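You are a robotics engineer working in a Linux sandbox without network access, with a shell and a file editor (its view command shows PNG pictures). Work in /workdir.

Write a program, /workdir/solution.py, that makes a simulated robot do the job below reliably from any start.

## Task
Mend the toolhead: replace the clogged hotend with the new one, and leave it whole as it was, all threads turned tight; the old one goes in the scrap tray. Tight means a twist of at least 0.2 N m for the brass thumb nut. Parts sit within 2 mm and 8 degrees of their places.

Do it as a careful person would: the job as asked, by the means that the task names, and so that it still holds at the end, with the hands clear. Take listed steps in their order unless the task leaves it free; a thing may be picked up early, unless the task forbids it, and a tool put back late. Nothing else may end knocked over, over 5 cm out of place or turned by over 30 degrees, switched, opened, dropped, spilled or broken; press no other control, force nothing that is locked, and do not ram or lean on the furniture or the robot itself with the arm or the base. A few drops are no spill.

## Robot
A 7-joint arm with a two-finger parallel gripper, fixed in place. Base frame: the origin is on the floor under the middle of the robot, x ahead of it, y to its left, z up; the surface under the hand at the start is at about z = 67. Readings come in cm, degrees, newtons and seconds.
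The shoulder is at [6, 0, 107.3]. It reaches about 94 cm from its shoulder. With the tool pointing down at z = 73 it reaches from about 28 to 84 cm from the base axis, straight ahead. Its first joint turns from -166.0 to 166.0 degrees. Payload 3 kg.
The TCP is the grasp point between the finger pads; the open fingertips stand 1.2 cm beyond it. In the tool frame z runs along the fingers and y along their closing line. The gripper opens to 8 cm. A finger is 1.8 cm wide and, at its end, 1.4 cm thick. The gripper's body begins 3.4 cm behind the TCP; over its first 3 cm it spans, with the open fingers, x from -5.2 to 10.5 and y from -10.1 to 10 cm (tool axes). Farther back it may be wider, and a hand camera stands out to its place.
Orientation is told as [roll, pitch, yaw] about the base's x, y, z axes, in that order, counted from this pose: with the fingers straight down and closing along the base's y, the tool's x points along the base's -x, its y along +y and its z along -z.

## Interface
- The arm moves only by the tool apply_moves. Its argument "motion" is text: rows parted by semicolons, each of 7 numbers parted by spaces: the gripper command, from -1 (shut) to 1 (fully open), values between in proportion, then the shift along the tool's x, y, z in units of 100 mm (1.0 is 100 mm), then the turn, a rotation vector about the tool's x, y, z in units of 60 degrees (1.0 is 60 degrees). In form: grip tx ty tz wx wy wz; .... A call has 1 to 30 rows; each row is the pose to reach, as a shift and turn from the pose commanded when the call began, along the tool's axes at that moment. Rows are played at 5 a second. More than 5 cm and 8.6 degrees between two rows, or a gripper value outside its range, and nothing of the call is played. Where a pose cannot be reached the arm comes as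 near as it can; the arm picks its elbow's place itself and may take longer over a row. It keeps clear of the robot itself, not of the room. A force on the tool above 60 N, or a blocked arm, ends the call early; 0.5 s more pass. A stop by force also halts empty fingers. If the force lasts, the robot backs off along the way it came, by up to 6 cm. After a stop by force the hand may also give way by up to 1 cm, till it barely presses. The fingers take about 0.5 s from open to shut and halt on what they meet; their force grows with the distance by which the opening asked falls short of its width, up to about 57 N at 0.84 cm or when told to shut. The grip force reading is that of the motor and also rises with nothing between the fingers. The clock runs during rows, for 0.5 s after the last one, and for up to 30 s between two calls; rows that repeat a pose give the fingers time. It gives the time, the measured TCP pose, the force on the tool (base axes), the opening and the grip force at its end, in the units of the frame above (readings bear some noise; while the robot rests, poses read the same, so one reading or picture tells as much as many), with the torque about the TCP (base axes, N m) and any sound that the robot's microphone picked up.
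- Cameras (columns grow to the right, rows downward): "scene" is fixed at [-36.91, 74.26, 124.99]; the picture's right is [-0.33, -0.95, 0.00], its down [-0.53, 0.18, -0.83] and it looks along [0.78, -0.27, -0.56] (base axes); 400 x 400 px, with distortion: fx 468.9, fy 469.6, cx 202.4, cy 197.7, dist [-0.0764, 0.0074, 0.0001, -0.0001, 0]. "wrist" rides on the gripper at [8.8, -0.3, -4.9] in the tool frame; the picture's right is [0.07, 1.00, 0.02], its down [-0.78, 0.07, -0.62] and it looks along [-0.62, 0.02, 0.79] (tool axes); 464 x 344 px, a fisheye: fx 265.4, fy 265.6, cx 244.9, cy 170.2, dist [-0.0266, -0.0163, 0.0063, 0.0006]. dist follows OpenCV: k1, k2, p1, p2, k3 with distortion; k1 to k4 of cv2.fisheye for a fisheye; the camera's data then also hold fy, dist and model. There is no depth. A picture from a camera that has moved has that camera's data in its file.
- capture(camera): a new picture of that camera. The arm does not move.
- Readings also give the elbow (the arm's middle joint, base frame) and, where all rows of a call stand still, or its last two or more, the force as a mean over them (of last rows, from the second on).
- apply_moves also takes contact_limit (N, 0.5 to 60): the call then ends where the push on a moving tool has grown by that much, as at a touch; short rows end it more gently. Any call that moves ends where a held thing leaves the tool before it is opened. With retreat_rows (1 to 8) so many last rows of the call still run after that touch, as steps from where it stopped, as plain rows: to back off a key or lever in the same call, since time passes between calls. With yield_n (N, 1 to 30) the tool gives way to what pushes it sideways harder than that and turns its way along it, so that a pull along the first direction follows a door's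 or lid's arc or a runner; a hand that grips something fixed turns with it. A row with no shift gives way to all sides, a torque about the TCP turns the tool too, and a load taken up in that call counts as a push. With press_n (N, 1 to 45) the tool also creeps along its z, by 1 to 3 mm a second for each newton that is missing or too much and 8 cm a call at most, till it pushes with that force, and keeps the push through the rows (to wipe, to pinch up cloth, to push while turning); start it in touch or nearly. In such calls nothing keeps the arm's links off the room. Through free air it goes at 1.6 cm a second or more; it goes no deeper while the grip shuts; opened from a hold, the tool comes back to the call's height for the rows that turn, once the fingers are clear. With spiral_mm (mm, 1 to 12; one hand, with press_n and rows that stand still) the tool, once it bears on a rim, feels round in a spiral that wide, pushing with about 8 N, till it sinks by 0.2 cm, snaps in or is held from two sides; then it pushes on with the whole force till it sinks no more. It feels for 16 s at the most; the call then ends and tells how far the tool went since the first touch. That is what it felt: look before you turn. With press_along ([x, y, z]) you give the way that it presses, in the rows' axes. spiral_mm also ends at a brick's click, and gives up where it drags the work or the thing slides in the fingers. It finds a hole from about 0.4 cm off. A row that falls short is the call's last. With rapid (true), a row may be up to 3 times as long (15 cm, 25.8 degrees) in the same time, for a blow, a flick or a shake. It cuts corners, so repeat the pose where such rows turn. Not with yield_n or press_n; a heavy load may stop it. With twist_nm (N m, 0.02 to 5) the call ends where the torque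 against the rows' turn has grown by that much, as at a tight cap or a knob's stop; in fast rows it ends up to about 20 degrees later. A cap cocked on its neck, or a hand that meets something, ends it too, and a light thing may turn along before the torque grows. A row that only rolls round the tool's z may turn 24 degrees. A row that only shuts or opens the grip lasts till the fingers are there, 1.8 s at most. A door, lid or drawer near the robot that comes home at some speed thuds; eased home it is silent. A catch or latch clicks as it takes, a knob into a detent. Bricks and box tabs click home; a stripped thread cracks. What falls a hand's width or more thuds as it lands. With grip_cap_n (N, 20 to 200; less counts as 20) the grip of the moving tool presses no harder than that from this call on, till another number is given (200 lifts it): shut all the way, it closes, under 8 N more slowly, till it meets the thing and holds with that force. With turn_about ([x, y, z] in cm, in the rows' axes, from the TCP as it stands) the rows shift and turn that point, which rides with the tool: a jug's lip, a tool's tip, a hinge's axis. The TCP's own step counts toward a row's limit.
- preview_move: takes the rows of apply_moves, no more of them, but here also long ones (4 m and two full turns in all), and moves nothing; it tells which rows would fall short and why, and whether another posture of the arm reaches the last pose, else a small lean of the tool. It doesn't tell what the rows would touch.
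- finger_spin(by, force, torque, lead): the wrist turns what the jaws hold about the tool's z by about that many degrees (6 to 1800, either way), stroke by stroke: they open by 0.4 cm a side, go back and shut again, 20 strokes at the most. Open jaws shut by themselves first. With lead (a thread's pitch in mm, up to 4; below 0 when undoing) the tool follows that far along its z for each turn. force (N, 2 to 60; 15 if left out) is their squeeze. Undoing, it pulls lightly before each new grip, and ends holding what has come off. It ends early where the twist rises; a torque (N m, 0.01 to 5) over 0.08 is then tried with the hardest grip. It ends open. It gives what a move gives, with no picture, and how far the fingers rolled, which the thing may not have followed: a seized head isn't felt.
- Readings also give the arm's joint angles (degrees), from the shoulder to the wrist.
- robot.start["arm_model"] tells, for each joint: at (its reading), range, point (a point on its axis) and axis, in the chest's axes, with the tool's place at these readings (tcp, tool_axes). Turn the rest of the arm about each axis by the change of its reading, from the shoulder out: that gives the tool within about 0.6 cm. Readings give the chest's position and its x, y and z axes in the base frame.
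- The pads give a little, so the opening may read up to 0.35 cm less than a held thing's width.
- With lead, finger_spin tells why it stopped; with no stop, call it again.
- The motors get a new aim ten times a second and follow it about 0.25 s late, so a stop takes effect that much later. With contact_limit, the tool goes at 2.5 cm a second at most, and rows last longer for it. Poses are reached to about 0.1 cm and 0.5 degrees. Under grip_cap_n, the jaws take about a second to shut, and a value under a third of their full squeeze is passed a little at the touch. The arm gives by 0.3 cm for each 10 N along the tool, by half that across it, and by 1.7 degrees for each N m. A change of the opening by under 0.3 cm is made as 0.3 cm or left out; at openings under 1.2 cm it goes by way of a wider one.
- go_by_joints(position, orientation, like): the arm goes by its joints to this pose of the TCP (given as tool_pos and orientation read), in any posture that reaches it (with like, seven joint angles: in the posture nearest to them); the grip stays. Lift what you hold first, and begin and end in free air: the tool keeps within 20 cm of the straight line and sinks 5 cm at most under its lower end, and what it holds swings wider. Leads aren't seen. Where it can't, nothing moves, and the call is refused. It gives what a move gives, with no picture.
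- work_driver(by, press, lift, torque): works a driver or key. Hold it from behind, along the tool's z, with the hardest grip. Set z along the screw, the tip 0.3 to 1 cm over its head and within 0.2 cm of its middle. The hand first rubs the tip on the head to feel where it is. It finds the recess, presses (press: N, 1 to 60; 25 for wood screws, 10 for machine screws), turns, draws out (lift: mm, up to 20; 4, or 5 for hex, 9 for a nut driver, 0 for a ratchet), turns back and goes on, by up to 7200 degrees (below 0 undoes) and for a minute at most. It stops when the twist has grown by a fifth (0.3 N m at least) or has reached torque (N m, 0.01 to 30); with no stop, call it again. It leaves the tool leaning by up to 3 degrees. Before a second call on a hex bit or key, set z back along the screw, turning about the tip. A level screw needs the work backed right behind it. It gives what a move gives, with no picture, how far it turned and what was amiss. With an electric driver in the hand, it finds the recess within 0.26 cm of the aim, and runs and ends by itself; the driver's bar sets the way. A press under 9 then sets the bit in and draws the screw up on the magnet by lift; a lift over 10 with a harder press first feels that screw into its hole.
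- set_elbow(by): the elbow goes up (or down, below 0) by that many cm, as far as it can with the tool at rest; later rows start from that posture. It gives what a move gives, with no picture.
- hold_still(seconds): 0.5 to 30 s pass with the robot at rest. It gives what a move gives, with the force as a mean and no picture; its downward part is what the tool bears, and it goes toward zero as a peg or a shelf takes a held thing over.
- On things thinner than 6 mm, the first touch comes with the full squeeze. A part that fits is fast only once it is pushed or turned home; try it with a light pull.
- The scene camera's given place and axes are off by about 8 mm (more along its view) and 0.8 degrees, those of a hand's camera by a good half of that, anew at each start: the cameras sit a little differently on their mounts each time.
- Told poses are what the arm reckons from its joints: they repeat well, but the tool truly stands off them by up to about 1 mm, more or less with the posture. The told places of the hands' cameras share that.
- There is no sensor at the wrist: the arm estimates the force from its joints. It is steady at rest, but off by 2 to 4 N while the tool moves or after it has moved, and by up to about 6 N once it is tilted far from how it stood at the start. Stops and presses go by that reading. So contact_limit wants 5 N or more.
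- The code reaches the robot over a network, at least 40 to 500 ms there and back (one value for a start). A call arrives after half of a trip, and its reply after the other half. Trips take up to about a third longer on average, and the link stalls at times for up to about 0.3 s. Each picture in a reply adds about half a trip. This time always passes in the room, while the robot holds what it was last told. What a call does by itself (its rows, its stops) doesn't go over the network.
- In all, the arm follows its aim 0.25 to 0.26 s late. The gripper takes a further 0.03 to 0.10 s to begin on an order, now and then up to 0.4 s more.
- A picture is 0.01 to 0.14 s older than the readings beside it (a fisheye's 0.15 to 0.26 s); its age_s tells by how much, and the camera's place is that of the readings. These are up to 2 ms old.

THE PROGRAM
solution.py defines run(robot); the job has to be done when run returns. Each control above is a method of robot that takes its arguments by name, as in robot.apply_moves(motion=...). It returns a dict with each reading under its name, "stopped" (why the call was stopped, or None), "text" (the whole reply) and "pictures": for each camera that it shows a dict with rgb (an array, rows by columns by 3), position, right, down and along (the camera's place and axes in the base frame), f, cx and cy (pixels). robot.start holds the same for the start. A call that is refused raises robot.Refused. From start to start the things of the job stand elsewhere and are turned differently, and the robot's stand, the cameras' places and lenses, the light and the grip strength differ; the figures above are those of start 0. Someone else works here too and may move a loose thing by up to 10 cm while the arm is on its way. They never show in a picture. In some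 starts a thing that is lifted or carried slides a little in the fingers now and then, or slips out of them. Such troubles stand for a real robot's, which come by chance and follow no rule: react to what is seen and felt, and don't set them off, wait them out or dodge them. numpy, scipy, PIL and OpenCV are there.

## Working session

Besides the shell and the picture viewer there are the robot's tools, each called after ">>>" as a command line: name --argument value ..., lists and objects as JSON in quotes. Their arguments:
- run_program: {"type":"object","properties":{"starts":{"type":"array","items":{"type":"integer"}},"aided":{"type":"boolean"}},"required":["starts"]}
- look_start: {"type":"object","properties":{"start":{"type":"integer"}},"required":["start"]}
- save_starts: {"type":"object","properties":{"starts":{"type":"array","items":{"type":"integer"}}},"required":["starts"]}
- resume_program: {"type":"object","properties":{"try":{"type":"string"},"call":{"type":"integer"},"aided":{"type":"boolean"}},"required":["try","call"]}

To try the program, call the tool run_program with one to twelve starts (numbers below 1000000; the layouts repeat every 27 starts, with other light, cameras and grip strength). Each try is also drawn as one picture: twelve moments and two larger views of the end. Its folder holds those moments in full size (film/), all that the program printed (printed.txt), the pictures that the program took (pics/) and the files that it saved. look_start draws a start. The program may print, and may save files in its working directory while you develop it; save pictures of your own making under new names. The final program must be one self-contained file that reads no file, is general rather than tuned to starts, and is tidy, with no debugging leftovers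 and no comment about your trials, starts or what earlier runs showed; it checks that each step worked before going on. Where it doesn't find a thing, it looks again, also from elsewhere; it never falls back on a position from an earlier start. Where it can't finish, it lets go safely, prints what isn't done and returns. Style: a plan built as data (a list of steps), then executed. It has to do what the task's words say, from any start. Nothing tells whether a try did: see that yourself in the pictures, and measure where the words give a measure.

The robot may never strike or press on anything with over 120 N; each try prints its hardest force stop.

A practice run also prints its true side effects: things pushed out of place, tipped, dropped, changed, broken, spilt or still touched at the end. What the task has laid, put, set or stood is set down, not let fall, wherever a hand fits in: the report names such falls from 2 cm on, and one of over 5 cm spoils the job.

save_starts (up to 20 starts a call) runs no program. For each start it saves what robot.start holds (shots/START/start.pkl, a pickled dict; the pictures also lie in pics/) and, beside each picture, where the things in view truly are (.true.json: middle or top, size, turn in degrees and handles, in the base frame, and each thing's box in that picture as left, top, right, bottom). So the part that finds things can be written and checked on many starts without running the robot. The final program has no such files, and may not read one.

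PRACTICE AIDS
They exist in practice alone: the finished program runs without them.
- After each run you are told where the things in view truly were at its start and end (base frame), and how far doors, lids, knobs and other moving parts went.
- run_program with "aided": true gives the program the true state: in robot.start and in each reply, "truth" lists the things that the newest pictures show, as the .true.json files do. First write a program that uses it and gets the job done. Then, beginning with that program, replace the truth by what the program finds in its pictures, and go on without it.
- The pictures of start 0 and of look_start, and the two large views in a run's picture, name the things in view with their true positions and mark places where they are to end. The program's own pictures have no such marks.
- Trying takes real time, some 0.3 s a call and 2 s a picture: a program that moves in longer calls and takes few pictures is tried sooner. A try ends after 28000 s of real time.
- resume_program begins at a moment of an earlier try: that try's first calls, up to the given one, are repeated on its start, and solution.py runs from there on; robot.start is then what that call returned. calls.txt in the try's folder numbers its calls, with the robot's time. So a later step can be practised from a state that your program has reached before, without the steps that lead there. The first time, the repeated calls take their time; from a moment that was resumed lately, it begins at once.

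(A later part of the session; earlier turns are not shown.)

```bash
cd /workdir && cat src/10_geometry.py src/20_shapes.py src/30_camera.py src/40_finding.py
```

```text
import itertools
import statistics

import cv2
import numpy as np
from scipy import ndimage
from scipy.spatial.transform import Rotation


# ---------------------------------------------------------------- geometry (cm, degrees)

def shift(x=0.0, y=0.0, z=0.0):
    pose = np.eye(4)
    pose[:3, 3] = x, y, z
    return pose


def turn(x=0.0, y=0.0, z=0.0):
    """The rotation by a rotation vector, as a pose."""
    pose = np.eye(4)
    pose[:3, :3] = cv2.Rodrigues(np.radians([x, y, z], dtype=float))[0]
    return pose


def rotation_vector(pose):
    return Rotation.from_matrix(pose[:3, :3]).as_rotvec(degrees=True)


def grow(scale):
    return np.diag([scale, scale, scale, 1.0])


def apply(pose, points):
    return np.asarray(points, float) @ pose[:3, :3].T + pose[:3, 3]


def unit(vectors):
    return vectors / (np.linalg.norm(vectors, axis=-1, keepdims=True) + 1e-12)


def wrap(angle):
    return (angle + 180.0) % 360.0 - 180.0


def heading(vector):
    return np.degrees(np.arctan2(vector[1], vector[0]))


def angle_between(a, b):
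    return np.degrees(np.arccos(np.clip(unit(a) @ unit(b), -1, 1)))


inv = np.linalg.inv
norm = np.linalg.norm
UP = np.array([0.0, 0.0, 1.0])
DOWN = np.diag([-1.0, 1.0, -1.0, 1.0])  # the tool's axes with the fingers straight down
SHOULDER, ARM_REACH = np.array([6.0, 0.0, 107.3]), 90.0


def tool_pose(reading):
    pose = shift(*reading["tool_pos"])
    pose[:3, :3] = Rotation.from_euler("xyz", reading["orientation"], degrees=True).as_matrix()
    return pose @ DOWN


# ---------------------------------------------------------------- what things look like

def tone(rgb):
    """Colours as (brightness, red against green, yellow against blue) on a log scale, where
    a colour cast is a mere offset."""
    mix = np.array([[0.2, 0.2, 0.2], [0.707, -0.707, 0.0], [0.408, 0.408, -0.816]], np.float32)
    return np.log(np.maximum(np.asarray(rgb, np.float32), 0) + 10) @ mix.T


# The usual tone of each paint, counted from white.
PAINTS = {
    "bench": (-0.15, 0.07, 0.22), "paper": (-0.22, 0.03, 0.06), "white": (0.0, 0.0, 0.0),
    "grey": (-0.2, -0.01, -0.04), "green": (-0.15, -0.07, 0.06), "slate": (-0.57, -0.01, 0.0),
    "steel": (-0.31, 0.02, 0.02), "orange": (-0.43, 0.37, 0.64), "black": (-0.8, 0.0, -0.04),
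    "brass": (-0.45, 0.17, 0.9), "knurl": (-0.73, 0.41, 1.2), "hole": (-1.2, 0.25, 0.65),
    "blue": (-0.4, -0.34, -0.63), "burnt": (-0.78, 0.11, 0.15), "red": (-0.55, 0.64, 0.47),
    "hand": (-0.22, 0.03, 0.06),
}
TONES = np.array(list(PAINTS.values()), np.float32)
PAINT = {name: index for index, name in enumerate(PAINTS)}


def box(paint, x, y, z):
    return paint, (x, y, z), (0, 0, 0)


def post(paint, x, y, radius, z):
    return paint, ((x - radius, x + radius), (y - radius, y + radius), z), (1, 1, 0)


def rod(paint, x, radius):
    return paint, (x, (-radius, radius), (-radius, radius)), (0, 1, 1)


class Shape:
    """A thing made of painted boxes and cylinders."""

    def __init__(self, solids, scale=1.0):
        paints, spans, rounds = zip(*solids)
        spans = scale * np.array(spans, float)
        self.paint = np.array([PAINT[paint] for paint in paints])
        self.middle, self.half = spans.mean(2), np.ptp(spans, axis=2) / 2
        self.round = np.array(rounds, bool)
        self.radius = norm(np.abs(spans).max(2), axis=1).max()
        self.skin = self.outline(np.full(3, 50.0), 0.4)[0]

    def cast(self, pose, origin, rays):
        """How far each ray goes till it meets the shape, and the paint that it meets."""
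        back = inv(pose)
        origin, rays = apply(back, origin), rays @ back[:3, :3].T
        near = norm(np.cross(unit(rays), origin), axis=1) < self.radius
        start = (origin - self.middle) / self.half
        way = rays[near, None] / self.half + 1e-12
        a = (way ** 2 * self.round).sum(2) + 1e-12
        b = (way * start * self.round).sum(2)
        root = b * b - a * ((start ** 2 * self.round).sum(1) - 1)
        chord = np.sqrt(np.maximum(root, 0))
        enter = np.maximum((-start / way - 1 / np.abs(way)).max(2), (-b - chord) / a)
        leave = np.minimum((-start / way + 1 / np.abs(way)).min(2), (-b + chord) / a)
        hits = np.where((root > 0) & (enter < leave) & (enter > 0), enter, np.inf)
        depth, paint = np.full(len(rays), np.inf), np.zeros(len(rays), int)
        depth[near], paint[near] = hits.min(1), self.paint[hits.argmin(1)]
        return depth, paint

    def outline(self, eye, spacing):
        """Points, with their directions, on the edges and on the contours as seen from eye."""
        points, along, axes = [], [], np.eye(3)
        for middle, half, curved in zip(self.middle, self.half, self.round):
            if curved.any():
                (u, v), (axis,) = axes[curved], axes[~curved]
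                count = int(2 * np.pi * (half @ u) / spacing) + 6
                angles = np.linspace(0, 2 * np.pi, count, endpoint=False)[:, None]
                for end in (-1, 1) if half @ axis > 0.02 else (0,):
                    points.append(middle + half * (np.cos(angles) * u + np.sin(angles) * v + end * axis))
                    along.append(np.cos(angles) * v - np.sin(angles) * u)
                seen = (eye - middle) / half
                graze = np.arccos(1 / max(np.hypot(seen @ u, seen @ v), 1.0))
                sides = np.arctan2(seen @ v, seen @ u) + np.array([-graze, graze])
                lines = [(np.cos(side) * u + np.sin(side) * v, axis) for side in sides]
            else:
                lines = [(a * axes[i - 1] + b * axes[i - 2], axes[i])
                         for i in range(3) for a in (-1, 1) for b in (-1, 1)]
            for corner, axis in lines:
                count = int(2 * (half @ axis) / spacing)
                places = (2 * np.arange(count)[:, None] + 1) / max(count, 1) - 1
                points.append(middle + half * (corner + places * axis))
                along.append(np.tile(axis, (count, 1)))
        return np.vstack(points), np.vstack(along)


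def cast(bodies, origin, rays):
    """The depth and the paint of the nearest of these bodies, (shape, pose), along each ray."""
    depth, paint = np.full(len(rays), np.inf), np.full(len(rays), PAINT["bench"])
    for shape, pose in bodies:
        reach, hit = shape.cast(pose, origin, rays)
        paint = np.where(reach < depth, hit, paint)
        depth = np.minimum(depth, reach)
    return depth, paint


# The toolhead's design, for a shroud 12 cm long; its true size is measured. The x axis runs along
# the hotend away from the nozzle, y along the shroud, and z up from the bench.
SIDES = (-1, 1)
STUD_Y, STUD_TOP, POST_TOP = 4.85, 4.87, 3.67
CRADLE = np.array([-0.05, 0.0, 2.45])
PLATE_TOP, FAN_TOP, NUT_TOP = 0.41, 1.5, 1.83
MOUNT = [
    box("grey", (-5.48, 5.52), (-7.68, 7.68), (0, 0.8)),
    box("white", (-5.33, -4.15), (-4.36, 4.36), (0.5, 0.82)),
    box("green", (-3.48, 3.85), (-6.05, 6.05), (1.31, 1.33)),
    *(post("green", 0, side * STUD_Y, 0.86, (1.33, POST_TOP)) for side in SIDES),
    *(post("steel", 0, side * STUD_Y, 0.28, (POST_TOP, STUD_TOP)) for side in SIDES),
    *(box("slate", (-2.7, -1.65), (side * 1.15, side * 1.66), (1.33, 2.5)) for side in SIDES),
    *(box("slate", (2.0, 2.47), (side * 0.63, side * 1.75), (1.33, 3.16)) for side in SIDES),
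]
SHROUD = [
    box("orange", (-2.13, 2.13), (-6.0, 6.0), (0, PLATE_TOP)),
    box("black", (-1.88, 1.88), (-1.88, 1.88), (PLATE_TOP, FAN_TOP)),
    post("white", 0, 0, 0.63, (FAN_TOP, FAN_TOP + 0.02)),
    *(post("white", 1.59 * a, 1.59 * b, 0.19, (FAN_TOP, FAN_TOP + 0.02)) for a in SIDES for b in SIDES),
    *(post("hole", 0, side * STUD_Y, 0.33, (PLATE_TOP, PLATE_TOP + 0.01)) for side in SIDES),
]
NUT = [
    post("knurl", 0, 0, 1.18, (0.79, NUT_TOP)),
    post("knurl", 0, 0, 0.7, (0, 0.79)),
    post("brass", 0, 0, 1.18, (NUT_TOP, NUT_TOP + 0.01)),
    post("hole", 0, 0, 0.3, (NUT_TOP, NUT_TOP + 0.02)),
    post("brass", 0, 0, 1.17, (0.78, 0.79)),
    post("brass", 0, 0, 0.69, (-0.01, 0)),
    post("hole", 0, 0, 0.3, (-0.02, 0)),
]


def hotend(block, body, nozzle):
    return [
        box(block, (-2.69, -1.6), (-1.04, 1.04), (-1.04, 1.04)),
        rod(nozzle, (-2.98, -2.69), 0.35),
        rod(nozzle, (-3.2, -2.98), 0.1),
        rod(body, (-1.38, 1.3), 1.05),
        rod(body, (-1.6, 2.56), 0.6),
        rod(body, (1.65, 1.97), 0.75),
        rod(body, (2.56, 2.95), 0.75),
        rod("black", (2.95, 3.2), 0.33),
    ]


def tray(length, width, height):
    x, y, wall = length / 2, width / 2, 0.35
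    return [
        box("red", (-x, x), (-y, y), (0, 0.4)),
        *(box("red", (side * x, side * (x - wall)), (-y, y), (0, height)) for side in SIDES),
        *(box("red", (-x, x), (side * y, side * (y - wall)), (0, height)) for side in SIDES),
    ]


# The hand in the tool's frame; a finger is counted from its pad.
TIP = 1.25
LEANS = (-28, 48)  # how far the hand can lean with its fingertips on the bench
FINGER = Shape([
    box("hand", (-0.95, 0.95), (0.0, 1.45), (-1.1, TIP)),
    box("hand", (-0.95, 0.95), (0.7, 2.2), (-2.2, -0.9)),
    box("hand", (-0.95, 0.95), (1.3, 3.2), (-3.4, -1.9)),
])
PALM = Shape([
    box("hand", (-2.6, 2.6), (-10.1, 10.1), (-6.4, -3.4)),
    box("hand", (-5.2, 0.0), (-5.0, 5.0), (-6.4, -4.6)),
])


def lattice(*spans):
    """Points, a centimetre apart at most, on the faces of a box."""
    steps = [np.linspace(low, high, int(high - low) + 2) for low, high in spans]
    points = np.stack(np.meshgrid(*steps), -1).reshape(-1, 3)
    return points[((points == points.min(0)) | (points == points.max(0))).any(1)]


HAND_BULK = np.vstack([
    lattice((-2.6, 2.6), (-10.1, 10.1), (-9.0, -3.4)),  # the palm,
    lattice((-5.2, 0.0), (-5.0, 5.0), (-6.4, -4.6)),    # the camera's bracket,
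    lattice((2.6, 10.5), (-3.0, 3.0), (-7.4, -4.4)),    # the camera
    lattice((-6.0, 6.0), (-6.0, 6.0), (-16.0, -6.4)),   # and the wrist
])


def hand(tool, opening):
    """The fingers and the palm as bodies."""
    return [(FINGER, tool @ turn(z=side) @ shift(y=opening / 2)) for side in (0, 180)] + [(PALM, tool)]


# ---------------------------------------------------------------- pictures

LENS_EDGE = 1.0  # the fisheye shows nothing farther than this from its axis (radians)


class View:
    """A picture with its lens, the camera's told pose and the hand as it stood."""

    def __init__(self, picture, hand=(), eye=np.eye(4)):
        self.rgb = np.asarray(picture["rgb"], np.float32)
        self.focal = np.array([picture["f"], picture.get("fy", picture["f"])])
        self.centre = np.array([picture["cx"], picture["cy"]])
        self.bend = np.r_[picture["dist"][3::-1], 1.0]
        axes = np.array([picture["right"], picture["down"], picture["along"]]).T
        self.told = shift(*picture["position"])
        self.told[:3, :3] = Rotation.from_matrix(axes).as_matrix()
        self.hand = list(hand)
        self.eye = eye

    @property
    def pose(self):
        return self.told @ self.eye

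    def project(self, points):
        local = apply(inv(self.pose), points)
        across = norm(local[..., :2], axis=-1, keepdims=True) + 1e-9
        angle = np.minimum(np.arctan2(across, local[..., 2:]), 1.5)
        bent = angle * np.polyval(self.bend, angle ** 2)
        return local[..., :2] / across * bent * self.focal + self.centre

    def rays(self, pixels):
        flat = (np.asarray(pixels, float) - self.centre) / self.focal
        bent = angle = norm(flat, axis=-1, keepdims=True) + 1e-9
        for _ in range(6):
            angle = bent / np.polyval(self.bend, np.minimum(angle, 1.5) ** 2)
        return np.concatenate([flat / bent * np.sin(angle), np.cos(angle)], -1) @ self.pose[:3, :3].T

    def on_level(self, pixels, z):
        """Where the rays through these pixels meet the level z."""
        origin, rays = self.pose[:3, 3], self.rays(pixels)
        return origin + rays * (z - origin[2]) / np.minimum(rays[..., 2:], -0.05)

    def covers(self, pixels, margin=3):
        size = np.array(self.rgb.shape[1::-1])
        framed = np.all((pixels >= margin) & (pixels <= size - 1 - margin), -1)
        return framed & (norm((pixels - self.centre) / self.focal, axis=-1) < LENS_EDGE)

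    def grid(self, step):
        """Every so-manieth pixel of the picture."""
        rows, columns = np.mgrid[0:self.rgb.shape[0]:step, 0:self.rgb.shape[1]:step]
        pixels = np.column_stack([columns.ravel(), rows.ravel()])
        return pixels[self.covers(pixels)]

    def colours(self, pixels):
        flat = np.asarray(pixels, np.float32).reshape(-1, 2)
        grid = np.resize(flat, (len(flat) // 1024 + 1, 1024, 2))
        found = cv2.remap(self.rgb, grid, None, cv2.INTER_CUBIC, borderMode=cv2.BORDER_REPLICATE)
        return found.reshape(-1, 3)[:len(flat)].reshape(*np.shape(pixels)[:-1], 3)

    def paints(self, bodies, pixels):
        """The depth and the paint that these bodies and the hand would show at the pixels."""
        return cast([*bodies, *self.hand], self.pose[:3, 3], self.rays(pixels))

    def edges(self, body, bodies, reach, spacing):
        """The body's visible edge points, each with the normal and place of the picture's edge
        that matches it within reach (pixels), and how clear that edge is (0 to 1)."""
        shape, pose = body
        origin = self.pose[:3, 3]
        local_eye = apply(inv(pose), origin)
        points, along = shape.outline(local_eye, spacing * norm(local_eye) / self.focal[0])
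        pixels = self.project(apply(pose, points))
        keep = self.covers(pixels)
        points, along, pixels = points[keep], along[keep], pixels[keep]
        tangent = unit(self.project(apply(pose, points + 0.01 * along)) - pixels)
        normal = tangent[:, ::-1] * [1, -1]
        depth, paint = self.paints(bodies, np.vstack([pixels, pixels - normal, pixels + normal]))
        _, before, after = paint.reshape(3, -1)
        contrast = TONES[after] - TONES[before]
        keep = ((depth[:len(points)] > norm(apply(pose, points) - origin, axis=1) - 0.08)
                & (before != PAINT["hand"]) & (after != PAINT["hand"]) & (before != after))
        points, pixels, tangent, normal, contrast = (
            a[keep] for a in (points, pixels, tangent, normal, contrast))

        steps = np.arange(-reach - 2, reach + 2.1, 0.5)
        line = pixels[:, None] + steps[:, None] * normal[:, None]
        profile = sum(self.colours(line + side * tangent[:, None]) for side in (-1, 0, 1)) / 3
        toned = tone(profile)
        change = toned[:, 7:-1] - toned[:, 1:-7]
        size = norm(contrast, axis=1)[:, None]
        rise = np.einsum("nkc,nc->nk", change, contrast) / size
        rise = np.maximum(rise, 0) ** 3 / ((change ** 2).sum(-1) + 1e-6) / size
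        best = np.argmax(rise * np.exp(-0.7 * (steps[4:-4] / reach) ** 2), 1)
        rows = np.arange(len(best))[:, None]
        clear = np.clip(2.5 * rise[rows[:, 0], best], 0, 1)

        near = profile[rows, best[:, None] + np.arange(9)]
        slope = np.einsum("nkc,nc->nk", np.diff(near, axis=1), near[:, 7] - near[:, 1])
        slope = np.maximum(slope - 0.3 * slope.max(1, keepdims=True, initial=0), 0) + 1e-6
        offset = steps[best + 4] + slope @ np.arange(-1.75, 2, 0.5) / slope.sum(1)
        return points, normal, pixels + offset[:, None] * normal, clear


def fit(views, build, spread, reaches=(6, 4, 2, 2), others=(), spacing=3.0):
    """Moves modelled bodies until their edges lie on those in the views.

    build(x) gives the bodies, as (shape, pose), for the parameters x; these start at zero and
    are expected within spread. Returns x and the share of the outlines that each view confirms."""
    spread = np.asarray(spread, float)
    x = np.zeros(len(spread))
    for reach in reaches:
        bodies = build(x)
        matches = [(view, i, *view.edges(body, [*bodies, *others], reach, spacing))
                   for view in views for i, body in enumerate(bodies)]
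        clear = np.concatenate([match[-1] for match in matches])
        if len(clear) < 12:
            return x, np.zeros(len(views))

        def misses(x):
            bodies = build(x)
            return np.concatenate([
                ((view.project(apply(bodies[i][1], points)) - seen) * normal).sum(1)
                for view, i, points, normal, seen, _ in matches])

        miss = misses(x)
        slopes = np.array([(misses(x + nudge) - miss) / 0.01 for nudge in np.diag(0.01 * spread)]).T
        step = np.zeros(len(x))
        for width in np.geomspace(reach, 0.2 * reach, 8):
            weighted = slopes.T * (0.3 * clear ** 2 / (1 + ((miss + slopes @ step) / width) ** 2) ** 2)
            step = np.linalg.solve(weighted @ slopes + np.eye(len(x)), -weighted @ miss - x / spread)
        x = x + step * spread
    agreed = clear * (np.abs(misses(x)) < 1.0)
    source = np.concatenate([np.full(len(match[-1]), views.index(match[0])) for match in matches])
    return x, [agreed[source == i].sum() / max(np.sum(source == i), 12) for i in range(len(views))]


# ---------------------------------------------------------------- finding things

class Palette:
    """How the paints look in this light."""

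    scatter = np.float32(np.abs(TONES) * [0, 0.15, 0.17] + [0.2, 0.025, 0.045])

    def __init__(self, view):
        pixels = view.grid(3)
        fingers = pixels[view.paints([], pixels)[1] == PAINT["hand"]]
        self.tones = TONES + np.median(tone(view.colours(fingers)), 0) - TONES[PAINT["hand"]]

    def learn(self, views, bodies):
        """Takes the tones from views of bodies whose poses are known."""
        paints = np.concatenate([view.paints(bodies, view.grid(4))[1] for view in views])
        tones = np.vstack([tone(view.colours(view.grid(4))) for view in views])
        for name in ("bench", "white", "grey", "green", "orange", "brass", "knurl"):
            self.tones[PAINT[name]] = np.median(tones[paints == PAINT[name]], 0)

    def unlike(self, tones, paints):
        """How unlike the tones are to the paints, as a negative log likelihood."""
        scatter = self.scatter[paints]
        distance = (((tones - self.tones[paints]) / scatter) ** 2).sum(-1)
        return 2.5 * np.log1p(distance / 3) + np.log(scatter.prod(-1))

    def shows(self, rgb, names):
        """Where the colours are more like one of the named paints than like any other."""
        tones = tone(rgb)
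        costs = [self.unlike(tones, paint) for paint in range(len(TONES))]
        return np.isin(np.argmin(costs, 0), [PAINT[name] for name in names])

    def blobs(self, view, names, thinnest=0):
        """The pixels of each patch of the named paints, largest first, rid of strips thinner
        than so many pixels."""
        marked = np.uint8(ndimage.binary_opening(self.shows(view.rgb, names), np.ones((3, 3))))
        for operation, width in ((cv2.MORPH_CLOSE, thinnest / 3), (cv2.MORPH_OPEN, thinnest)):
            disc = cv2.getStructuringElement(cv2.MORPH_ELLIPSE, (int(width) | 1,) * 2)
            marked = cv2.morphologyEx(marked, operation, disc)
        labels, _ = ndimage.label(marked)
        patches = [np.column_stack(where[::-1])
                   for where in ndimage.value_indices(labels, ignore_value=0).values()]
        return sorted((patch for patch in patches if len(patch) >= 20 and view.covers(patch.mean(0))),
                      key=len, reverse=True)

    def support(self, view, shape, poses, scene):
        """For each pose, how much better the shape explains the colours there than the scene
        does without it, as a mean over its pixels."""
        place = poses[0][:3, 3]
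        radius = 2 * shape.radius * view.focal[0] / norm(place - view.pose[:3, 3])
        pixels = view.grid(max(1, int(radius / 22)))
        pixels = pixels[norm(pixels - view.project(place), axis=1) < radius]
        tones, rays = tone(view.colours(pixels)), view.rays(pixels)
        behind, paints = view.paints(scene, pixels)
        without, gains = self.unlike(tones, paints), []
        for pose in poses:
            depth, paints = shape.cast(pose, view.pose[:3, 3], rays)
            seen = depth < behind
            gain = np.clip(without[seen] - self.unlike(tones[seen], paints[seen]), -3, 3)
            gains.append(gain.sum() / (seen.sum() + 10))
        return np.array(gains)


UNIT_SHAPES = [Shape(MOUNT), Shape(SHROUD), Shape(NUT), Shape(NUT)]


def assembly(pose, slack=(0.1, 0.1)):
    """The bodies of the whole toolhead; slack is how far each nut stands above its seat."""
    nuts = [shift(0, side * STUD_Y, POST_TOP + PLATE_TOP + gap) for side, gap in zip(SIDES, slack)]
    return [(shape, pose @ seat) for shape, seat in zip(UNIT_SHAPES, [shift(), shift(z=POST_TOP), *nuts])]


def spot_toolhead(view, palette):
    """The toolhead's pose in one view, taken to be of the design's size, or None. It is known by
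    two brass nuts with orange between them, and from its drawings by the bench around it."""
    best, most = None, 0.5
    camera = view.pose[:3, 3]
    nuts = [view.on_level(patch.mean(0), camera[2] - 1) - camera
            for patch in palette.blobs(view, ["brass"])[:25]]
    plate = [(x, y, POST_TOP + PLATE_TOP) for x in (-1.7, -1, 1, 1.7) for y in (-3.3, -2.6, 2.6, 3.3)]
    around = [(x, y, 0) for x in (-8, 8) for y in range(-9, 10, 2)]
    for first, second in itertools.permutations(nuts, 2):
        middle, drop = (first + second) / 2, 2 * STUD_Y / (norm(second - first) + 1e-6)
        start = (shift(*camera + middle * drop) @ turn(z=heading(second - first) - 90)
                 @ shift(z=-POST_TOP - PLATE_TOP - NUT_TOP))
        orange, paper = (palette.shows(view.colours(view.project(apply(start, points))), names).mean()
                         for points, names in ((plate, ["orange", "knurl"]), (around, ["paper"])))
        if not 12 < drop < 65 or orange < 0.4 or paper > 0.6:
            continue

        def build(x):
            return assembly(shift(*middle * x[0]) @ start @ shift(x[1], x[2]) @ turn(z=x[3]))

        x, (confirmed,) = fit([view], build, [3, 1, 1, 5], (5, 3, 2, 2))
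        if confirmed > most:
            best, most = build(x)[0][1], confirmed
    return best
```

```bash
cd /workdir && cat src/45_parts.py src/47_scene.py src/50_arm.py
```

```text
# ---------------------------------------------------------------- the loose things

class Part:
    """A loose thing, and where it was last seen. Each kind tells how it is found and held."""

    solids = []             # its design
    marks = []              # the paints by which it is spotted,
    middles = []            # where a patch of them may have its middle,
    area = (0, 0)           # how small and large it may be (square cm),
    stout = 0.0             # and how thick it has to be to be told from shadows
    least = 0.25            # the share of its outline that has to be seen
    rests = [turn()]        # the ways in which it can lie
    yaws = range(0, 360, 15)
    holds = []              # (point between the pads, width there, fingertips' reach past it)
    spins, rolls, leans = (0, 180), (0,), (0,)  # how the hand may stand to it; 0 is square
    entry = 0.0             # how deep it enters its seat,
    sway = 0.0              # how far it is wiggled to find the way in,
    leeway = 0.14           # and how far off it may then seem to sit
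    nudges = [(0, 0), (0, 0), (0.06, 0), (-0.06, 0), (0, 0.06), (0, -0.06), (0.12, 0), (-0.12, 0)]

    def __init__(self, name, size, seat=None, parking=(-12, -6)):
        self.name, self.size, self.seat, self.parking = name, size, seat, parking
        self.shape = Shape(self.solids, size)
        self.pose = None

    def righted(self, pose):
        """Of the poses (in the toolhead's frame) that look alike, the one nearest to how the part is used."""
        return pose

    def gripped(self, grip):
        """A pose in the tool's frame as the pads make it: midway between them, and along them."""
        closing = grip[1, :3]
        grip = grip @ turn(*np.degrees(np.cross(unit(self.pinched(closing)), closing)))
        return shift(y=-grip[1, 3]) @ grip

    def pinched(self, closing):
        """The direction, in the part's frame and near to closing, in which the pads can press it."""
        return np.round(closing)

    def settled(self, pose):
        """A measured pose, rid of a slight tilt in which the part would not stay."""
        return pose

    def grips(self):
        """The ways to hold it: (drawback, its pose in the tool's frame, its width there)."""
        for (index, (point, width, reach)), spin, roll, lean in itertools.product(
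                enumerate(self.holds), self.spins, self.rolls, self.leans):
            tool = (shift(*self.size * np.array(point)) @ turn(x=roll) @ turn(z=spin) @ DOWN
                    @ turn(y=lean) @ shift(z=self.size * reach - TIP))
            lasting = lean - np.clip(lean, *LEANS)  # the tilt with which it could be set down at best
            yield 25 * index + abs(roll) + abs(lean) + 5 * abs(lasting), inv(tool), self.size * width

    def is_square(self, grip):
        """Whether it can be fitted from this pose in the tool's frame."""
        point = apply(grip, self.size * np.array(self.holds[0][0]))
        return (abs(grip[1, 2]) < 0.1 and abs(grip[0, 2]) < 0.2 and grip[2, 2] < 0 and grip[0, 0] < -0.9
                and abs(point[0]) < 0.5 and TIP - 1.2 < point[2] < TIP)


class Nut(Part):
    solids, marks, middles, area = NUT, ["brass", "knurl"], [(0, 0, 1.2)], (1.2, 9)
    rests = [turn(y=tilt) for tilt in range(0, 181, 30)]
    holds = [((0, 0, 1.31), 2.3, 0.5)]
    spins, leans = range(0, 360, 30), range(-180, 180, 5)

    def righted(self, pose):
        return pose @ turn(z=heading(pose[2]))

    def gripped(self, grip):
        return super().gripped(grip @ turn(z=heading(grip[1]) - 90))


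class Shroud(Part):
    solids, marks, area, least = SHROUD, ["orange"], (6, 60), 0.4
    middles = [(0, 0, PLATE_TOP), (0, 3.9, PLATE_TOP)]
    holds = [((0, 0, 1.0), 3.76, 0.35)]
    spins = (0, 90, 180, 270)
    entry = STUD_TOP - POST_TOP

    def righted(self, pose):
        return pose if pose[0, 0] > 0 else pose @ turn(z=180)


class Hotend(Part):
    solids, marks, middles, area = hotend("blue", "steel", "brass"), ["blue"], [(-2.15, 0, 0)], (0.8, 9)
    holds = [*(((x, 0, 0), 2.05, 0.7) for x in (0, -0.7, 0.7, -2.2)),
             ((2.4, 0, 0), 1.45, 0.6), ((-2.2, 0, 0), 2.05, 0.0)]
    rolls, leans = (0, -5, 5, -10, 10, -18, 18, -30, 30, -45, 45), (0, -12, 12, -24, 24, -36, 36, 46)
    entry, sway, leeway = 1.2, 0.16, 0.25
    nudges = [(0, 0), (0, 0), (-0.12, 0), (0.12, 0), (0, 0.1), (0, -0.1)]

    def righted(self, pose):
        return max((pose @ turn(x=roll) for roll in range(0, 360, 90)), key=lambda same: same[2, 2])

    def pinched(self, closing):
        return closing * [0, 1, 1]

    def settled(self, pose):
        roll = wrap(4 * heading(pose[2, 2:0:-1])) / 4
        return pose @ turn(x=-roll) if abs(roll) < 12 else pose


class CloggedHotend(Hotend):
    solids, marks, area = hotend("burnt", "burnt", "burnt"), ["burnt", "hole"], (3, 40)
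    middles, stout = [(-0.4, 0, 0), (-1.2, 0, 0), (-2.0, 0, 0)], 1.2


class Tray(Part):
    marks, middles, area, least, yaws = ["red"], [(0, 0, 1.3)], (35, 200), 0.4, range(0, 180, 10)

    def __init__(self, name, measures):
        self.solids = tray(*measures)
        super().__init__(name, 1.0)
        self.corner = self.shape.skin.max(0)

    def contains(self, part):
        """Whether the part lies within the walls, with its middle under the rim."""
        points = apply(inv(self.pose) @ part.pose, part.shape.skin)
        return np.all(np.abs(points[:, :2]) < self.corner[:2] + 0.4) and points[:, 2].mean() < self.corner[2] - 0.3

    def push_from(self, part):
        """The way, from the tray's middle, by which the fingers push it a finger's breadth clear
        of the part, or None if that does not lie against it."""
        points = apply(inv(self.pose) @ part.pose, part.shape.skin)
        gaps = (np.abs(points) - self.corner)[:, :2]
        gap, axis = gaps.max(1).min(), np.argmax(gaps.mean(0))
        if not -1.2 < gap < 1.8:
            return None
        return -np.sign(points.mean(0)) * np.eye(3)[axis] * (self.corner + 1.7 - max(gap, 0))


# ---------------------------------------------------------------- the workplace

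CELL, MAP_REACH = 0.25, 42.0
SKY = 2000.0  # the height from which the maps are drawn


class Scene:
    """What is known of the workplace. Its maps lie in the toolhead's frame."""

    def __init__(self, head, size, palette):
        self.head, self.size, self.palette = head, size, palette
        self.mount = Shape(MOUNT, size)
        cradle = shift(*size * CRADLE)
        nuts = [Nut(name, size, shift(0, size * side * STUD_Y, size * (POST_TOP + PLATE_TOP)), (-9, 9 * side))
                for name, side in zip(("right nut", "left nut"), SIDES)]
        mounted = [*nuts, Shroud("shroud", size, shift(z=size * POST_TOP), (-10, 0)),
                   CloggedHotend("clogged hotend", size, cradle)]
        for part in mounted:
            part.pose = head @ part.seat
        self.parts = {part.name: part for part in [*mounted, Hotend("new hotend", size, cradle)]}
        x, y = np.mgrid[-MAP_REACH:MAP_REACH:CELL, -MAP_REACH:MAP_REACH:CELL]
        self.cells = np.stack([x, y, 0 * x], -1)
        self.bare = np.zeros(x.shape, bool)  # where the bench has been seen free of other things
        self.clutter = np.zeros(x.shape)     # how high the other things may stand

    @property
    def bench(self):
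        return self.head[2, 3]

    def bodies(self, but=None):
        return [(self.mount, self.head)] + [(part.shape, part.pose) for part in self.parts.values()
                                            if part is not but and part.pose is not None]

    def seated(self, part, pose):
        return part.seat is not None and np.allclose(pose, self.head @ part.seat, atol=0.35)

    def neighbours(self, part):
        """The loose things so near to the part that it may have knocked them."""
        return [other for other in self.parts.values()
                if other is not part and other.pose is not None and not self.seated(other, other.pose)
                and norm((other.pose - part.pose)[:3, 3]) < other.shape.radius + part.shape.radius + 2]

    def read(self, chart, points):
        """A map's values under the points."""
        cells = np.rint((apply(inv(self.head), points)[..., :2] + MAP_REACH) / CELL).astype(int)
        return chart[tuple(np.moveaxis(np.clip(cells, 0, len(chart) - 1), -1, 0))]

    def heights(self, but=None, margin=0.0):
        """A map of how high things stand above the bench, each widened by the margin."""
        sky = self.head[:3, 3] + SKY * UP
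        rays = apply(self.head, self.cells.reshape(-1, 3)) - sky
        known = SKY * (1 - cast(self.bodies(but), sky, rays)[0]).reshape(self.bare.shape)
        return ndimage.maximum_filter(np.maximum(known, self.clutter), 2 * round(margin / CELL) + 1)

    def sink(self, heights, points):
        """How deep the deepest of the points lies under a map of heights."""
        return (self.read(heights, points) + self.bench - points[..., 2]).max(-1)

    def map_bench(self, views):
        """Maps the bare bench, low clutter, and the leaflets that slope up behind the toolhead."""
        seen, bare, shaded, paper = np.zeros((4, *self.bare.shape), bool)
        for view in views:
            pixels = view.project(apply(self.head, self.cells))
            shown = view.covers(pixels)
            shown[shown] = np.isinf(view.paints(self.bodies(), pixels[shown])[0])
            seen |= shown
            for chart, paints in ((bare, ["bench"]), (shaded, ["burnt", "brass"]), (paper, ["paper", "white"])):
                chart[shown] |= self.palette.shows(view.colours(pixels[shown]), paints)
        low = ndimage.binary_opening(seen & ~bare & ~shaded, np.ones((5, 5)))
        self.clutter[:] = 0
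        low &= ~ndimage.binary_propagation(low & (self.heights(margin=1.0) > 0), mask=low)
        sheet = ndimage.binary_opening(paper & ~bare & (self.cells[..., 0] > 8), np.ones((4, 10)))
        slope = 1.5 * CELL * np.cumsum(np.maximum.accumulate(sheet, 0), 0)
        self.clutter = np.maximum(0.8 * low, np.minimum(ndimage.grey_closing(slope, (1, 40)), 30))
        self.bare = ndimage.binary_closing(bare, np.ones((5, 5)))

    def free_place(self, part):
        """The free place on the bench that is nearest to where the part is best kept, or None."""
        room = CELL * ndimage.distance_transform_edt(self.bare & (self.heights(but=part) <= 0))
        places = self.cells[::4, ::4].reshape(-1, 3)
        places = places[np.argsort(norm(places[:, :2] - part.parking, axis=1))[:900]]
        free = self.read(room, apply(self.head, places[:, None] + part.shape.skin[::3])).min(1) > 2.6
        return self.head @ shift(*places[free][0]) if free.any() else None

    def refine(self, part, views, start, known=True):
        """The part's pose near where it is known or guessed to be, and how sure it is; sure is
        above 1. For a guess, its colours have to stand out from the surroundings."""
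        scene = self.bodies(but=part)
        play, reaches = ((0.3, 4.0), (8, 5, 3, 2)) if known else ((0.5, 12.0), (10, 7, 5, 3, 2))

        def build(x):
            return [(part.shape, shift(*x[:3]) @ start @ turn(*x[3:]))]

        x, shares = fit(views, build, np.repeat(play, 3), reaches, scene, spacing=2.0)
        pose, confirmed = part.settled(build(x)[0][1]), statistics.median_low(shares)
        log("refine", part.name, known, x, np.array(shares), angle_between(pose[:3, 2], UP))  #dev
        if known:
            return pose, min(confirmed, shares[-1]) / part.least
        support = max(self.palette.support(view, part.shape, [pose], scene)[0] for view in views)
        return pose, min(confirmed / part.least, support / 0.5)

    def note(self, part, pose):
        """Takes down a measured pose; a part has no play in its seat, nor does it sink into the bench."""
        sunk = self.bench - 0.3 - apply(pose, part.shape.skin)[:, 2].min()
        part.pose = self.head @ part.seat if self.seated(part, pose) else shift(z=max(sunk, 0)) @ pose

    def confirm(self, part, views):
        """Whether the part is still about where it was; its pose is brought up to date."""
        pose, sure = self.refine(part, views, part.pose)
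        if sure > 1:
            self.note(part, pose)
        return sure > 1

    def unmoved(self, part, view):
        """Whether the part's colours fill the place where it was."""
        log("unmoved", self.palette.support(view, part.shape, [part.pose], self.bodies(but=part)))  #dev
        return self.palette.support(view, part.shape, [part.pose], self.bodies(but=part))[0] > 2.3

    def buried(self, part, pose):
        """Whether the part, in this pose, would lie in or under other things."""
        sky, points = self.head[:3, 3] + SKY * UP, apply(pose, part.shape.skin[::3])
        cover = SKY * (1 - cast(self.bodies(but=part), sky, points - sky)[0])
        return np.mean(np.maximum(cover, self.bench - points[:, 2]) > 0.6) > 0.2

    def at_hand(self, place):
        """Whether a place on the bench is on the map, clear of the leaflets and in the arm's reach."""
        return (norm(place - self.head[:3, 3]) < MAP_REACH and self.read(self.clutter, place) < 2
                and norm((place - SHOULDER)[:2]) < ARM_REACH)

    def spots(self, part, view):
        """For each patch of the part's colour in a view, the ray to it and the floors it may lie on."""
        camera = view.pose[:3, 3]
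        thinnest = part.stout * view.focal[0] / (camera[2] - self.bench)
        for patch in self.palette.blobs(view, part.marks, thinnest)[:12]:
            ray = view.rays(patch.mean(0))
            (depth,), _ = cast(self.bodies(but=part), camera, ray[None])
            for floor in {self.bench, max(self.bench, camera[2] - abs(ray[2]) * depth)}:
                middle, _ = cv2.minEnclosingCircle(np.float32(view.on_level(patch, floor + 1)[:, :2]))
                place = np.array([*middle, floor + 1])
                ray, area = unit(place - camera), len(patch) * (norm(place - camera) / view.focal[0]) ** 2
                if part.area[0] < area < part.area[1] and ray[2] < -0.55 and self.at_hand(place):
                    yield ray, floor

    def guesses(self, part, view):
        """Likely poses of the part in a view, the likeliest first."""
        scene, camera, scored = self.bodies(but=part), view.pose[:3, 3], []
        ways = [rest @ shift(*-part.size * np.array(middle)) for rest in part.rests for middle in part.middles]
        for (ray, floor), lying in itertools.product(self.spots(part, view), ways):
            place = camera + ray * (floor - apply(lying, part.shape.skin)[:, 2].min() - camera[2]) / ray[2]
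            poses = [shift(*place) @ turn(z=yaw) @ lying for yaw in part.yaws]
            scores = self.palette.support(view, part.shape, poses, scene)
            scored += [(scores[i], poses[i]) for i in np.argsort(-scores)[:max(4 // len(part.rests), 1)]]
        scored.sort(key=lambda pair: -pair[0])
        return itertools.islice((pose for score, pose in scored if score > 0 and not self.buried(part, pose)), 8)

    def locate(self, part, views):
        """Whether the part is found in the views; its pose is brought up to date."""
        found = [self.refine(part, views, guess, known=False) for view in views for guess in self.guesses(part, view)]
        found = [(self.head @ part.righted(inv(self.head) @ pose), sure)
                 for pose, sure in found if sure > 1 and not self.buried(part, pose)]
        if part.pose is not None:
            pose, sure = self.refine(part, views, part.pose)
            found += [(pose, 1.2 * sure)] if sure > 1 else []
        if found:
            self.note(part, max(found, key=lambda pair: pair[1])[0])
        return bool(found)

    def in_hand(self, part, view, tool, grip):
        """The held part's pose in the tool's frame, near grip, or None if it isn't made out."""
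        scene = self.bodies(but=part)
        slides = [shift(x, 0, z) @ turn(y=pitch) @ grip for x in np.linspace(-1, 1, 9)
                  for z in np.linspace(-0.75, 0.75, 7) for pitch in (-20, 0, 20)]
        gains = self.palette.support(view, part.shape, [tool @ slide for slide in slides], scene)
        found = []
        for start, pitch, favour in ((grip, 0.5, 1.2), (slides[np.argmax(gains)], 3, 1.0)):
            def build(x):
                return [(part.shape, tool @ shift(*x[:3]) @ turn(*x[3:]) @ start)]

            x, (confirmed,) = fit([view], build, [0.15, 0.04, 0.1, 1, pitch, 0.3], (10, 6, 4, 2, 2), scene, 1.5)
            log("in_hand", part.name, x, confirmed, gains.max())  #dev
            found.append((favour * confirmed, inv(tool) @ build(x)[0][1]))
        confirmed, grip = max(found, key=lambda pair: pair[0])
        return grip if confirmed > 0.3 else None

    def measure_tray(self, view):
        """Whether the view shows the scrap tray, a red box of some 10 cm; it is added to the parts."""
        for patch in self.palette.blobs(view, ["red"])[:4]:
            rim = view.on_level(patch, self.bench + 2.6)
            middle, sides, yaw = cv2.minAreaRect(np.float32(rim[:, :2]))
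            if not (7 < min(sides) and max(sides) < 18):
                continue
            start = shift(*middle, self.bench) @ turn(z=yaw)
            shape = Shape(tray(*sides, 2.6))

            def build(x):
                return [(shape, start @ shift(x[0], x[1]) @ turn(z=x[2]) @ np.diag([*1 + x[3:], 1]))]

            x, (confirmed,) = fit([view], build, [1, 1, 5, 0.1, 0.1, 0.05], (8, 5, 3, 2), self.bodies())
            log("tray", sides, x, confirmed)  #dev
            if confirmed > 0.6:
                part = Tray("scrap tray", np.array([*sides, 2.6]) * (1 + x[3:]))
                part.pose = start @ shift(x[0], x[1]) @ turn(z=x[2])
                self.parts[part.name] = part
                return True
        return False

    def head_in(self, view):
        """The toolhead's pose as this view has it, which cancels the arm's error in this posture."""
        def build(x):
            return [(self.mount, self.head @ shift(*x[:3]) @ turn(*x[3:]))]

        x, (confirmed,) = fit([view], build, [0.1] * 3 + [0.15] * 3, (6, 4, 2, 2), self.bodies()[1:], 2.0)
        log("head_in", x, confirmed)  #dev
        return build(x)[0][1] if confirmed > 0.3 else self.head


# ---------------------------------------------------------------- the arm

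WRIST_MIDDLE, WRIST_PLAY = -45.0, 140.0  # the last joint's range, less a margin
HARD, LIGHT = 200, 22                    # limits of the grip's force (N)
MAST_FREE = 98.0                         # up to this bearing the forearm is clear of the stand's mast
OVER_THE_MAST = [(170, 48, 4, 0), (170, 48, 40, -45), (170, 31, 79, -95), (70, 31, 79, -95)]


class Setback(Exception):
    """A step has not worked, and may be tried again."""


class NoHold(Setback):
    """The fingers cannot get hold of a part."""


class Caught(Setback):
    """A part does not come away."""


def upright(point, yaw, lean=0.0, roll=0.0):
    """A tool pose with the fingers down. The camera looks along yaw; a lean raises it."""
    return shift(*point) @ turn(z=yaw) @ DOWN @ turn(x=roll) @ turn(y=lean)


def yaw_and_tilt(tool):
    """A tool pose's turn about the vertical, and its tilt after that as a rotation vector."""
    rotation = Rotation.from_matrix((tool @ DOWN)[:3, :3])
    yaw = 2 * np.degrees(np.arctan2(*rotation.as_quat()[2:]))
    return yaw, rotation_vector(tool @ DOWN @ turn(z=-yaw))


def wrist_angle(tool, near=WRIST_MIDDLE):
    """About where the last joint stands in a tool pose."""
    return near + wrap(heading(tool[:3, 3] - SHOULDER) - yaw_and_tilt(tool)[0] - near)


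def outstretched(tool):
    """Whether a tool pose takes the wrist too far from the shoulder."""
    outward, fingers = (tool[:3, 3] - SHOULDER) * [1, 1, 0], tool[:3, 2]
    wrist = tool[:3, 3] - 20.7 * fingers - 8.8 * unit(outward - fingers * (fingers @ outward))
    return norm(wrist - SHOULDER) > 70.4


def comfortable(tool):
    """Whether the arm reaches a tool pose well within its joints' ranges."""
    outward = unit((tool[:3, 3] - SHOULDER) * [1, 1, 0])
    return (tool[2, 2] < -0.65 and tool[:3, 2] @ outward > -0.42 and not outstretched(tool)
            and abs(wrist_angle(tool) - WRIST_MIDDLE) < WRIST_PLAY)


def within_reach(tool, pivot):
    """The tool pose, leant about a point by as much as the arm needs to get there."""
    axis = unit(np.cross(pivot - SHOULDER, UP))
    poses = [shift(*pivot) @ turn(*angle * axis) @ shift(*-pivot) @ tool for angle in range(0, 30, 2)]
    return next((pose for pose in poses if not outstretched(pose)), poses[-1])


class Arm:
    """Moves the hand by poses in the base frame, and keeps the latest readings."""

    def __init__(self, robot):
        self.robot, self.reading = robot, robot.start
        self.aim = self.pose                     # the pose last commanded
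        self.opening = self.reading["grip_width"]  # the opening last commanded
        self.eye = np.eye(4)                     # the camera's true pose against its told one

    @property
    def pose(self):
        return tool_pose(self.reading)

    def correct_aim(self, share):
        """Brings the reckoned aim nearer to the reading, which has to be taken in free air."""
        off = inv(self.aim) @ self.pose
        log("aim off", (self.pose - self.aim)[:3, 3], self.aim[:3, :3] @ rotation_vector(off))  #dev
        self.aim = self.aim @ shift(*share * off[:3, 3]) @ turn(*0.2 * rotation_vector(off))

    def look(self):
        """A view from the hand's camera, taken at rest."""
        self.reading = self.robot.hold_still(seconds=0.5)
        self.correct_aim(0.3)
        picture = self.robot.capture(camera="wrist")["pictures"]["wrist"]
        keep(picture, self)  #dev
        return View(picture, hand(self.pose, self.reading["grip_width"]), self.eye)

    def play(self, rows, **options):
        """Plays rows of (opening, shift, turn) in cm and degrees; tells whether all were played."""
        rows = np.array(rows, float)
        scaled = rows / [4, 10, 10, 10, 60, 60, 60] - [1, 0, 0, 0, 0, 0, 0]
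        scaled[:, 0] = np.clip(scaled[:, 0], -1, 1)
        motion = "; ".join(" ".join(f"{value:.5f}" for value in row) for row in scaled)
        self.reading = self.robot.apply_moves(motion=motion, **options)
        self.opening, last = rows[-1, 0], rows[-1]
        touched = "row's line" in str(self.reading["stopped"])
        if touched:
            way = np.vstack([np.linspace(a, b, 20) for a, b in zip([0 * last, *rows], rows)])
            last = way[np.argmin(norm(apply(self.aim, way[:, 1:4]) - self.pose[:3, 3], axis=1))]
        self.aim = self.aim @ shift(*last[1:4]) @ turn(*last[4:])
        off = inv(self.aim) @ self.pose
        played = not self.reading["stopped"] and norm(off[:3, 3]) < 0.8 and np.trace(off) > 3.995
        if not played and not touched:
            self.aim = self.pose
        return played

    def open(self, opening, force=HARD):
        """Sends the fingers to an opening, and gives the one at which they halt."""
        self.play([(opening, 0, 0, 0, 0, 0, 0)], grip_cap_n=force)
        return self.reading["grip_width"]

    def line(self, goal, pace):
        """Poses, a row apart, to the goal; the hand turns the way that its last joint allows."""
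        (yaw, tilt), (_, last_tilt) = yaw_and_tilt(self.aim), yaw_and_tilt(goal)
        here, way = self.aim[:3, 3], goal[:3, 3] - self.aim[:3, 3]
        swing = (wrap(heading(goal[:3, 3] - SHOULDER) - heading(here - SHOULDER))
                 + wrist_angle(self.aim, self.reading["joint angles"][6]) - wrist_angle(goal))
        count = int(max(norm(way) / pace, (abs(swing) + norm(last_tilt - tilt)) / 8)) + 1
        return [shift(*here + part * way) @ turn(*tilt + part * (last_tilt - tilt))
                @ turn(z=yaw + part * swing) @ DOWN for part in np.linspace(0, 1, count + 1)]

    def follow(self, poses, pace, **options):
        """Goes through the poses at up to pace cm a row; tells whether it has arrived."""
        path = [self.aim]
        for pose in poses:
            way = pose[:3, 3] - path[-1][:3, 3]
            count = int(norm(way) / pace / 1.2) + 1
            path += [shift(*way * (step / count - 1)) @ pose for step in range(1, count + 1)]
        for first in range(1, len(path), 30):
            steps = [inv(self.aim) @ pose for pose in path[first:first + 30]]
            rows = [(self.opening, *step[:3, 3], *rotation_vector(step)) for step in steps]
            if not self.play(rows, **options):
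                return False
        return True

    def move(self, goal, pace=3.5, **options):
        return self.follow(self.line(goal, pace)[1:], pace, **options)

    def feel(self, goal, pace=0.3, limit=6.0):
        """Moves gently to the goal, or till it touches something; tells whether it has arrived."""
        for _ in range(3):
            before = self.pose[:3, 3]
            if self.move(goal, pace, contact_limit=limit):
                return True
            if norm(self.pose[:3, 3] - before) < 0.1:
                break
        return False

    def approach(self, goal, heights):
        """Comes down over the goal by these heights, and learns meanwhile by how much the arm
        falls beside its aim. Gives the aim that makes up for it."""
        aim = goal
        for height in heights:
            if self.feel(shift(z=height) @ aim):
                aim = shift(*0.8 * (goal - self.pose)[:2, 3]) @ aim
        return aim

    def wiggle(self, goal, sway):
        """Sinks slowly to the goal, swaying along the tool's x, or till it meets something."""
        rise = (self.aim - goal)[2, 3]
        self.follow([shift(z=rise * (1 - row / 28)) @ goal @ shift(x=sway * np.sin(row * np.pi / 4))
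                     for row in range(1, 29)], 1.0, contact_limit=7)

    def swing(self, bearing, reach, height, lean):
        """Goes by the joints, elbow up, to a place that is counted from the shoulder."""
        tool = upright(SHOULDER + apply(turn(z=bearing), [reach, 0, height]), bearing, lean)
        angles = Rotation.from_matrix((tool @ DOWN)[:3, :3]).as_euler("xyz", degrees=True)
        self.reading = self.robot.go_by_joints(position=tool[:3, 3].tolist(), orientation=angles.tolist(),
                                               like=[float(bearing), 0, 0, 110, 0, 60, 0])
        self.aim = self.pose

    def swing_round(self, *place):
        """Likewise, but over the stand's mast if the arm is behind it."""
        try:
            self.swing(*place)
        except self.robot.Refused:
            if heading(self.aim[:3, 3] - SHOULDER) < MAST_FREE:
                raise
            for stop in [*OVER_THE_MAST, place]:
                self.swing(*stop)
```

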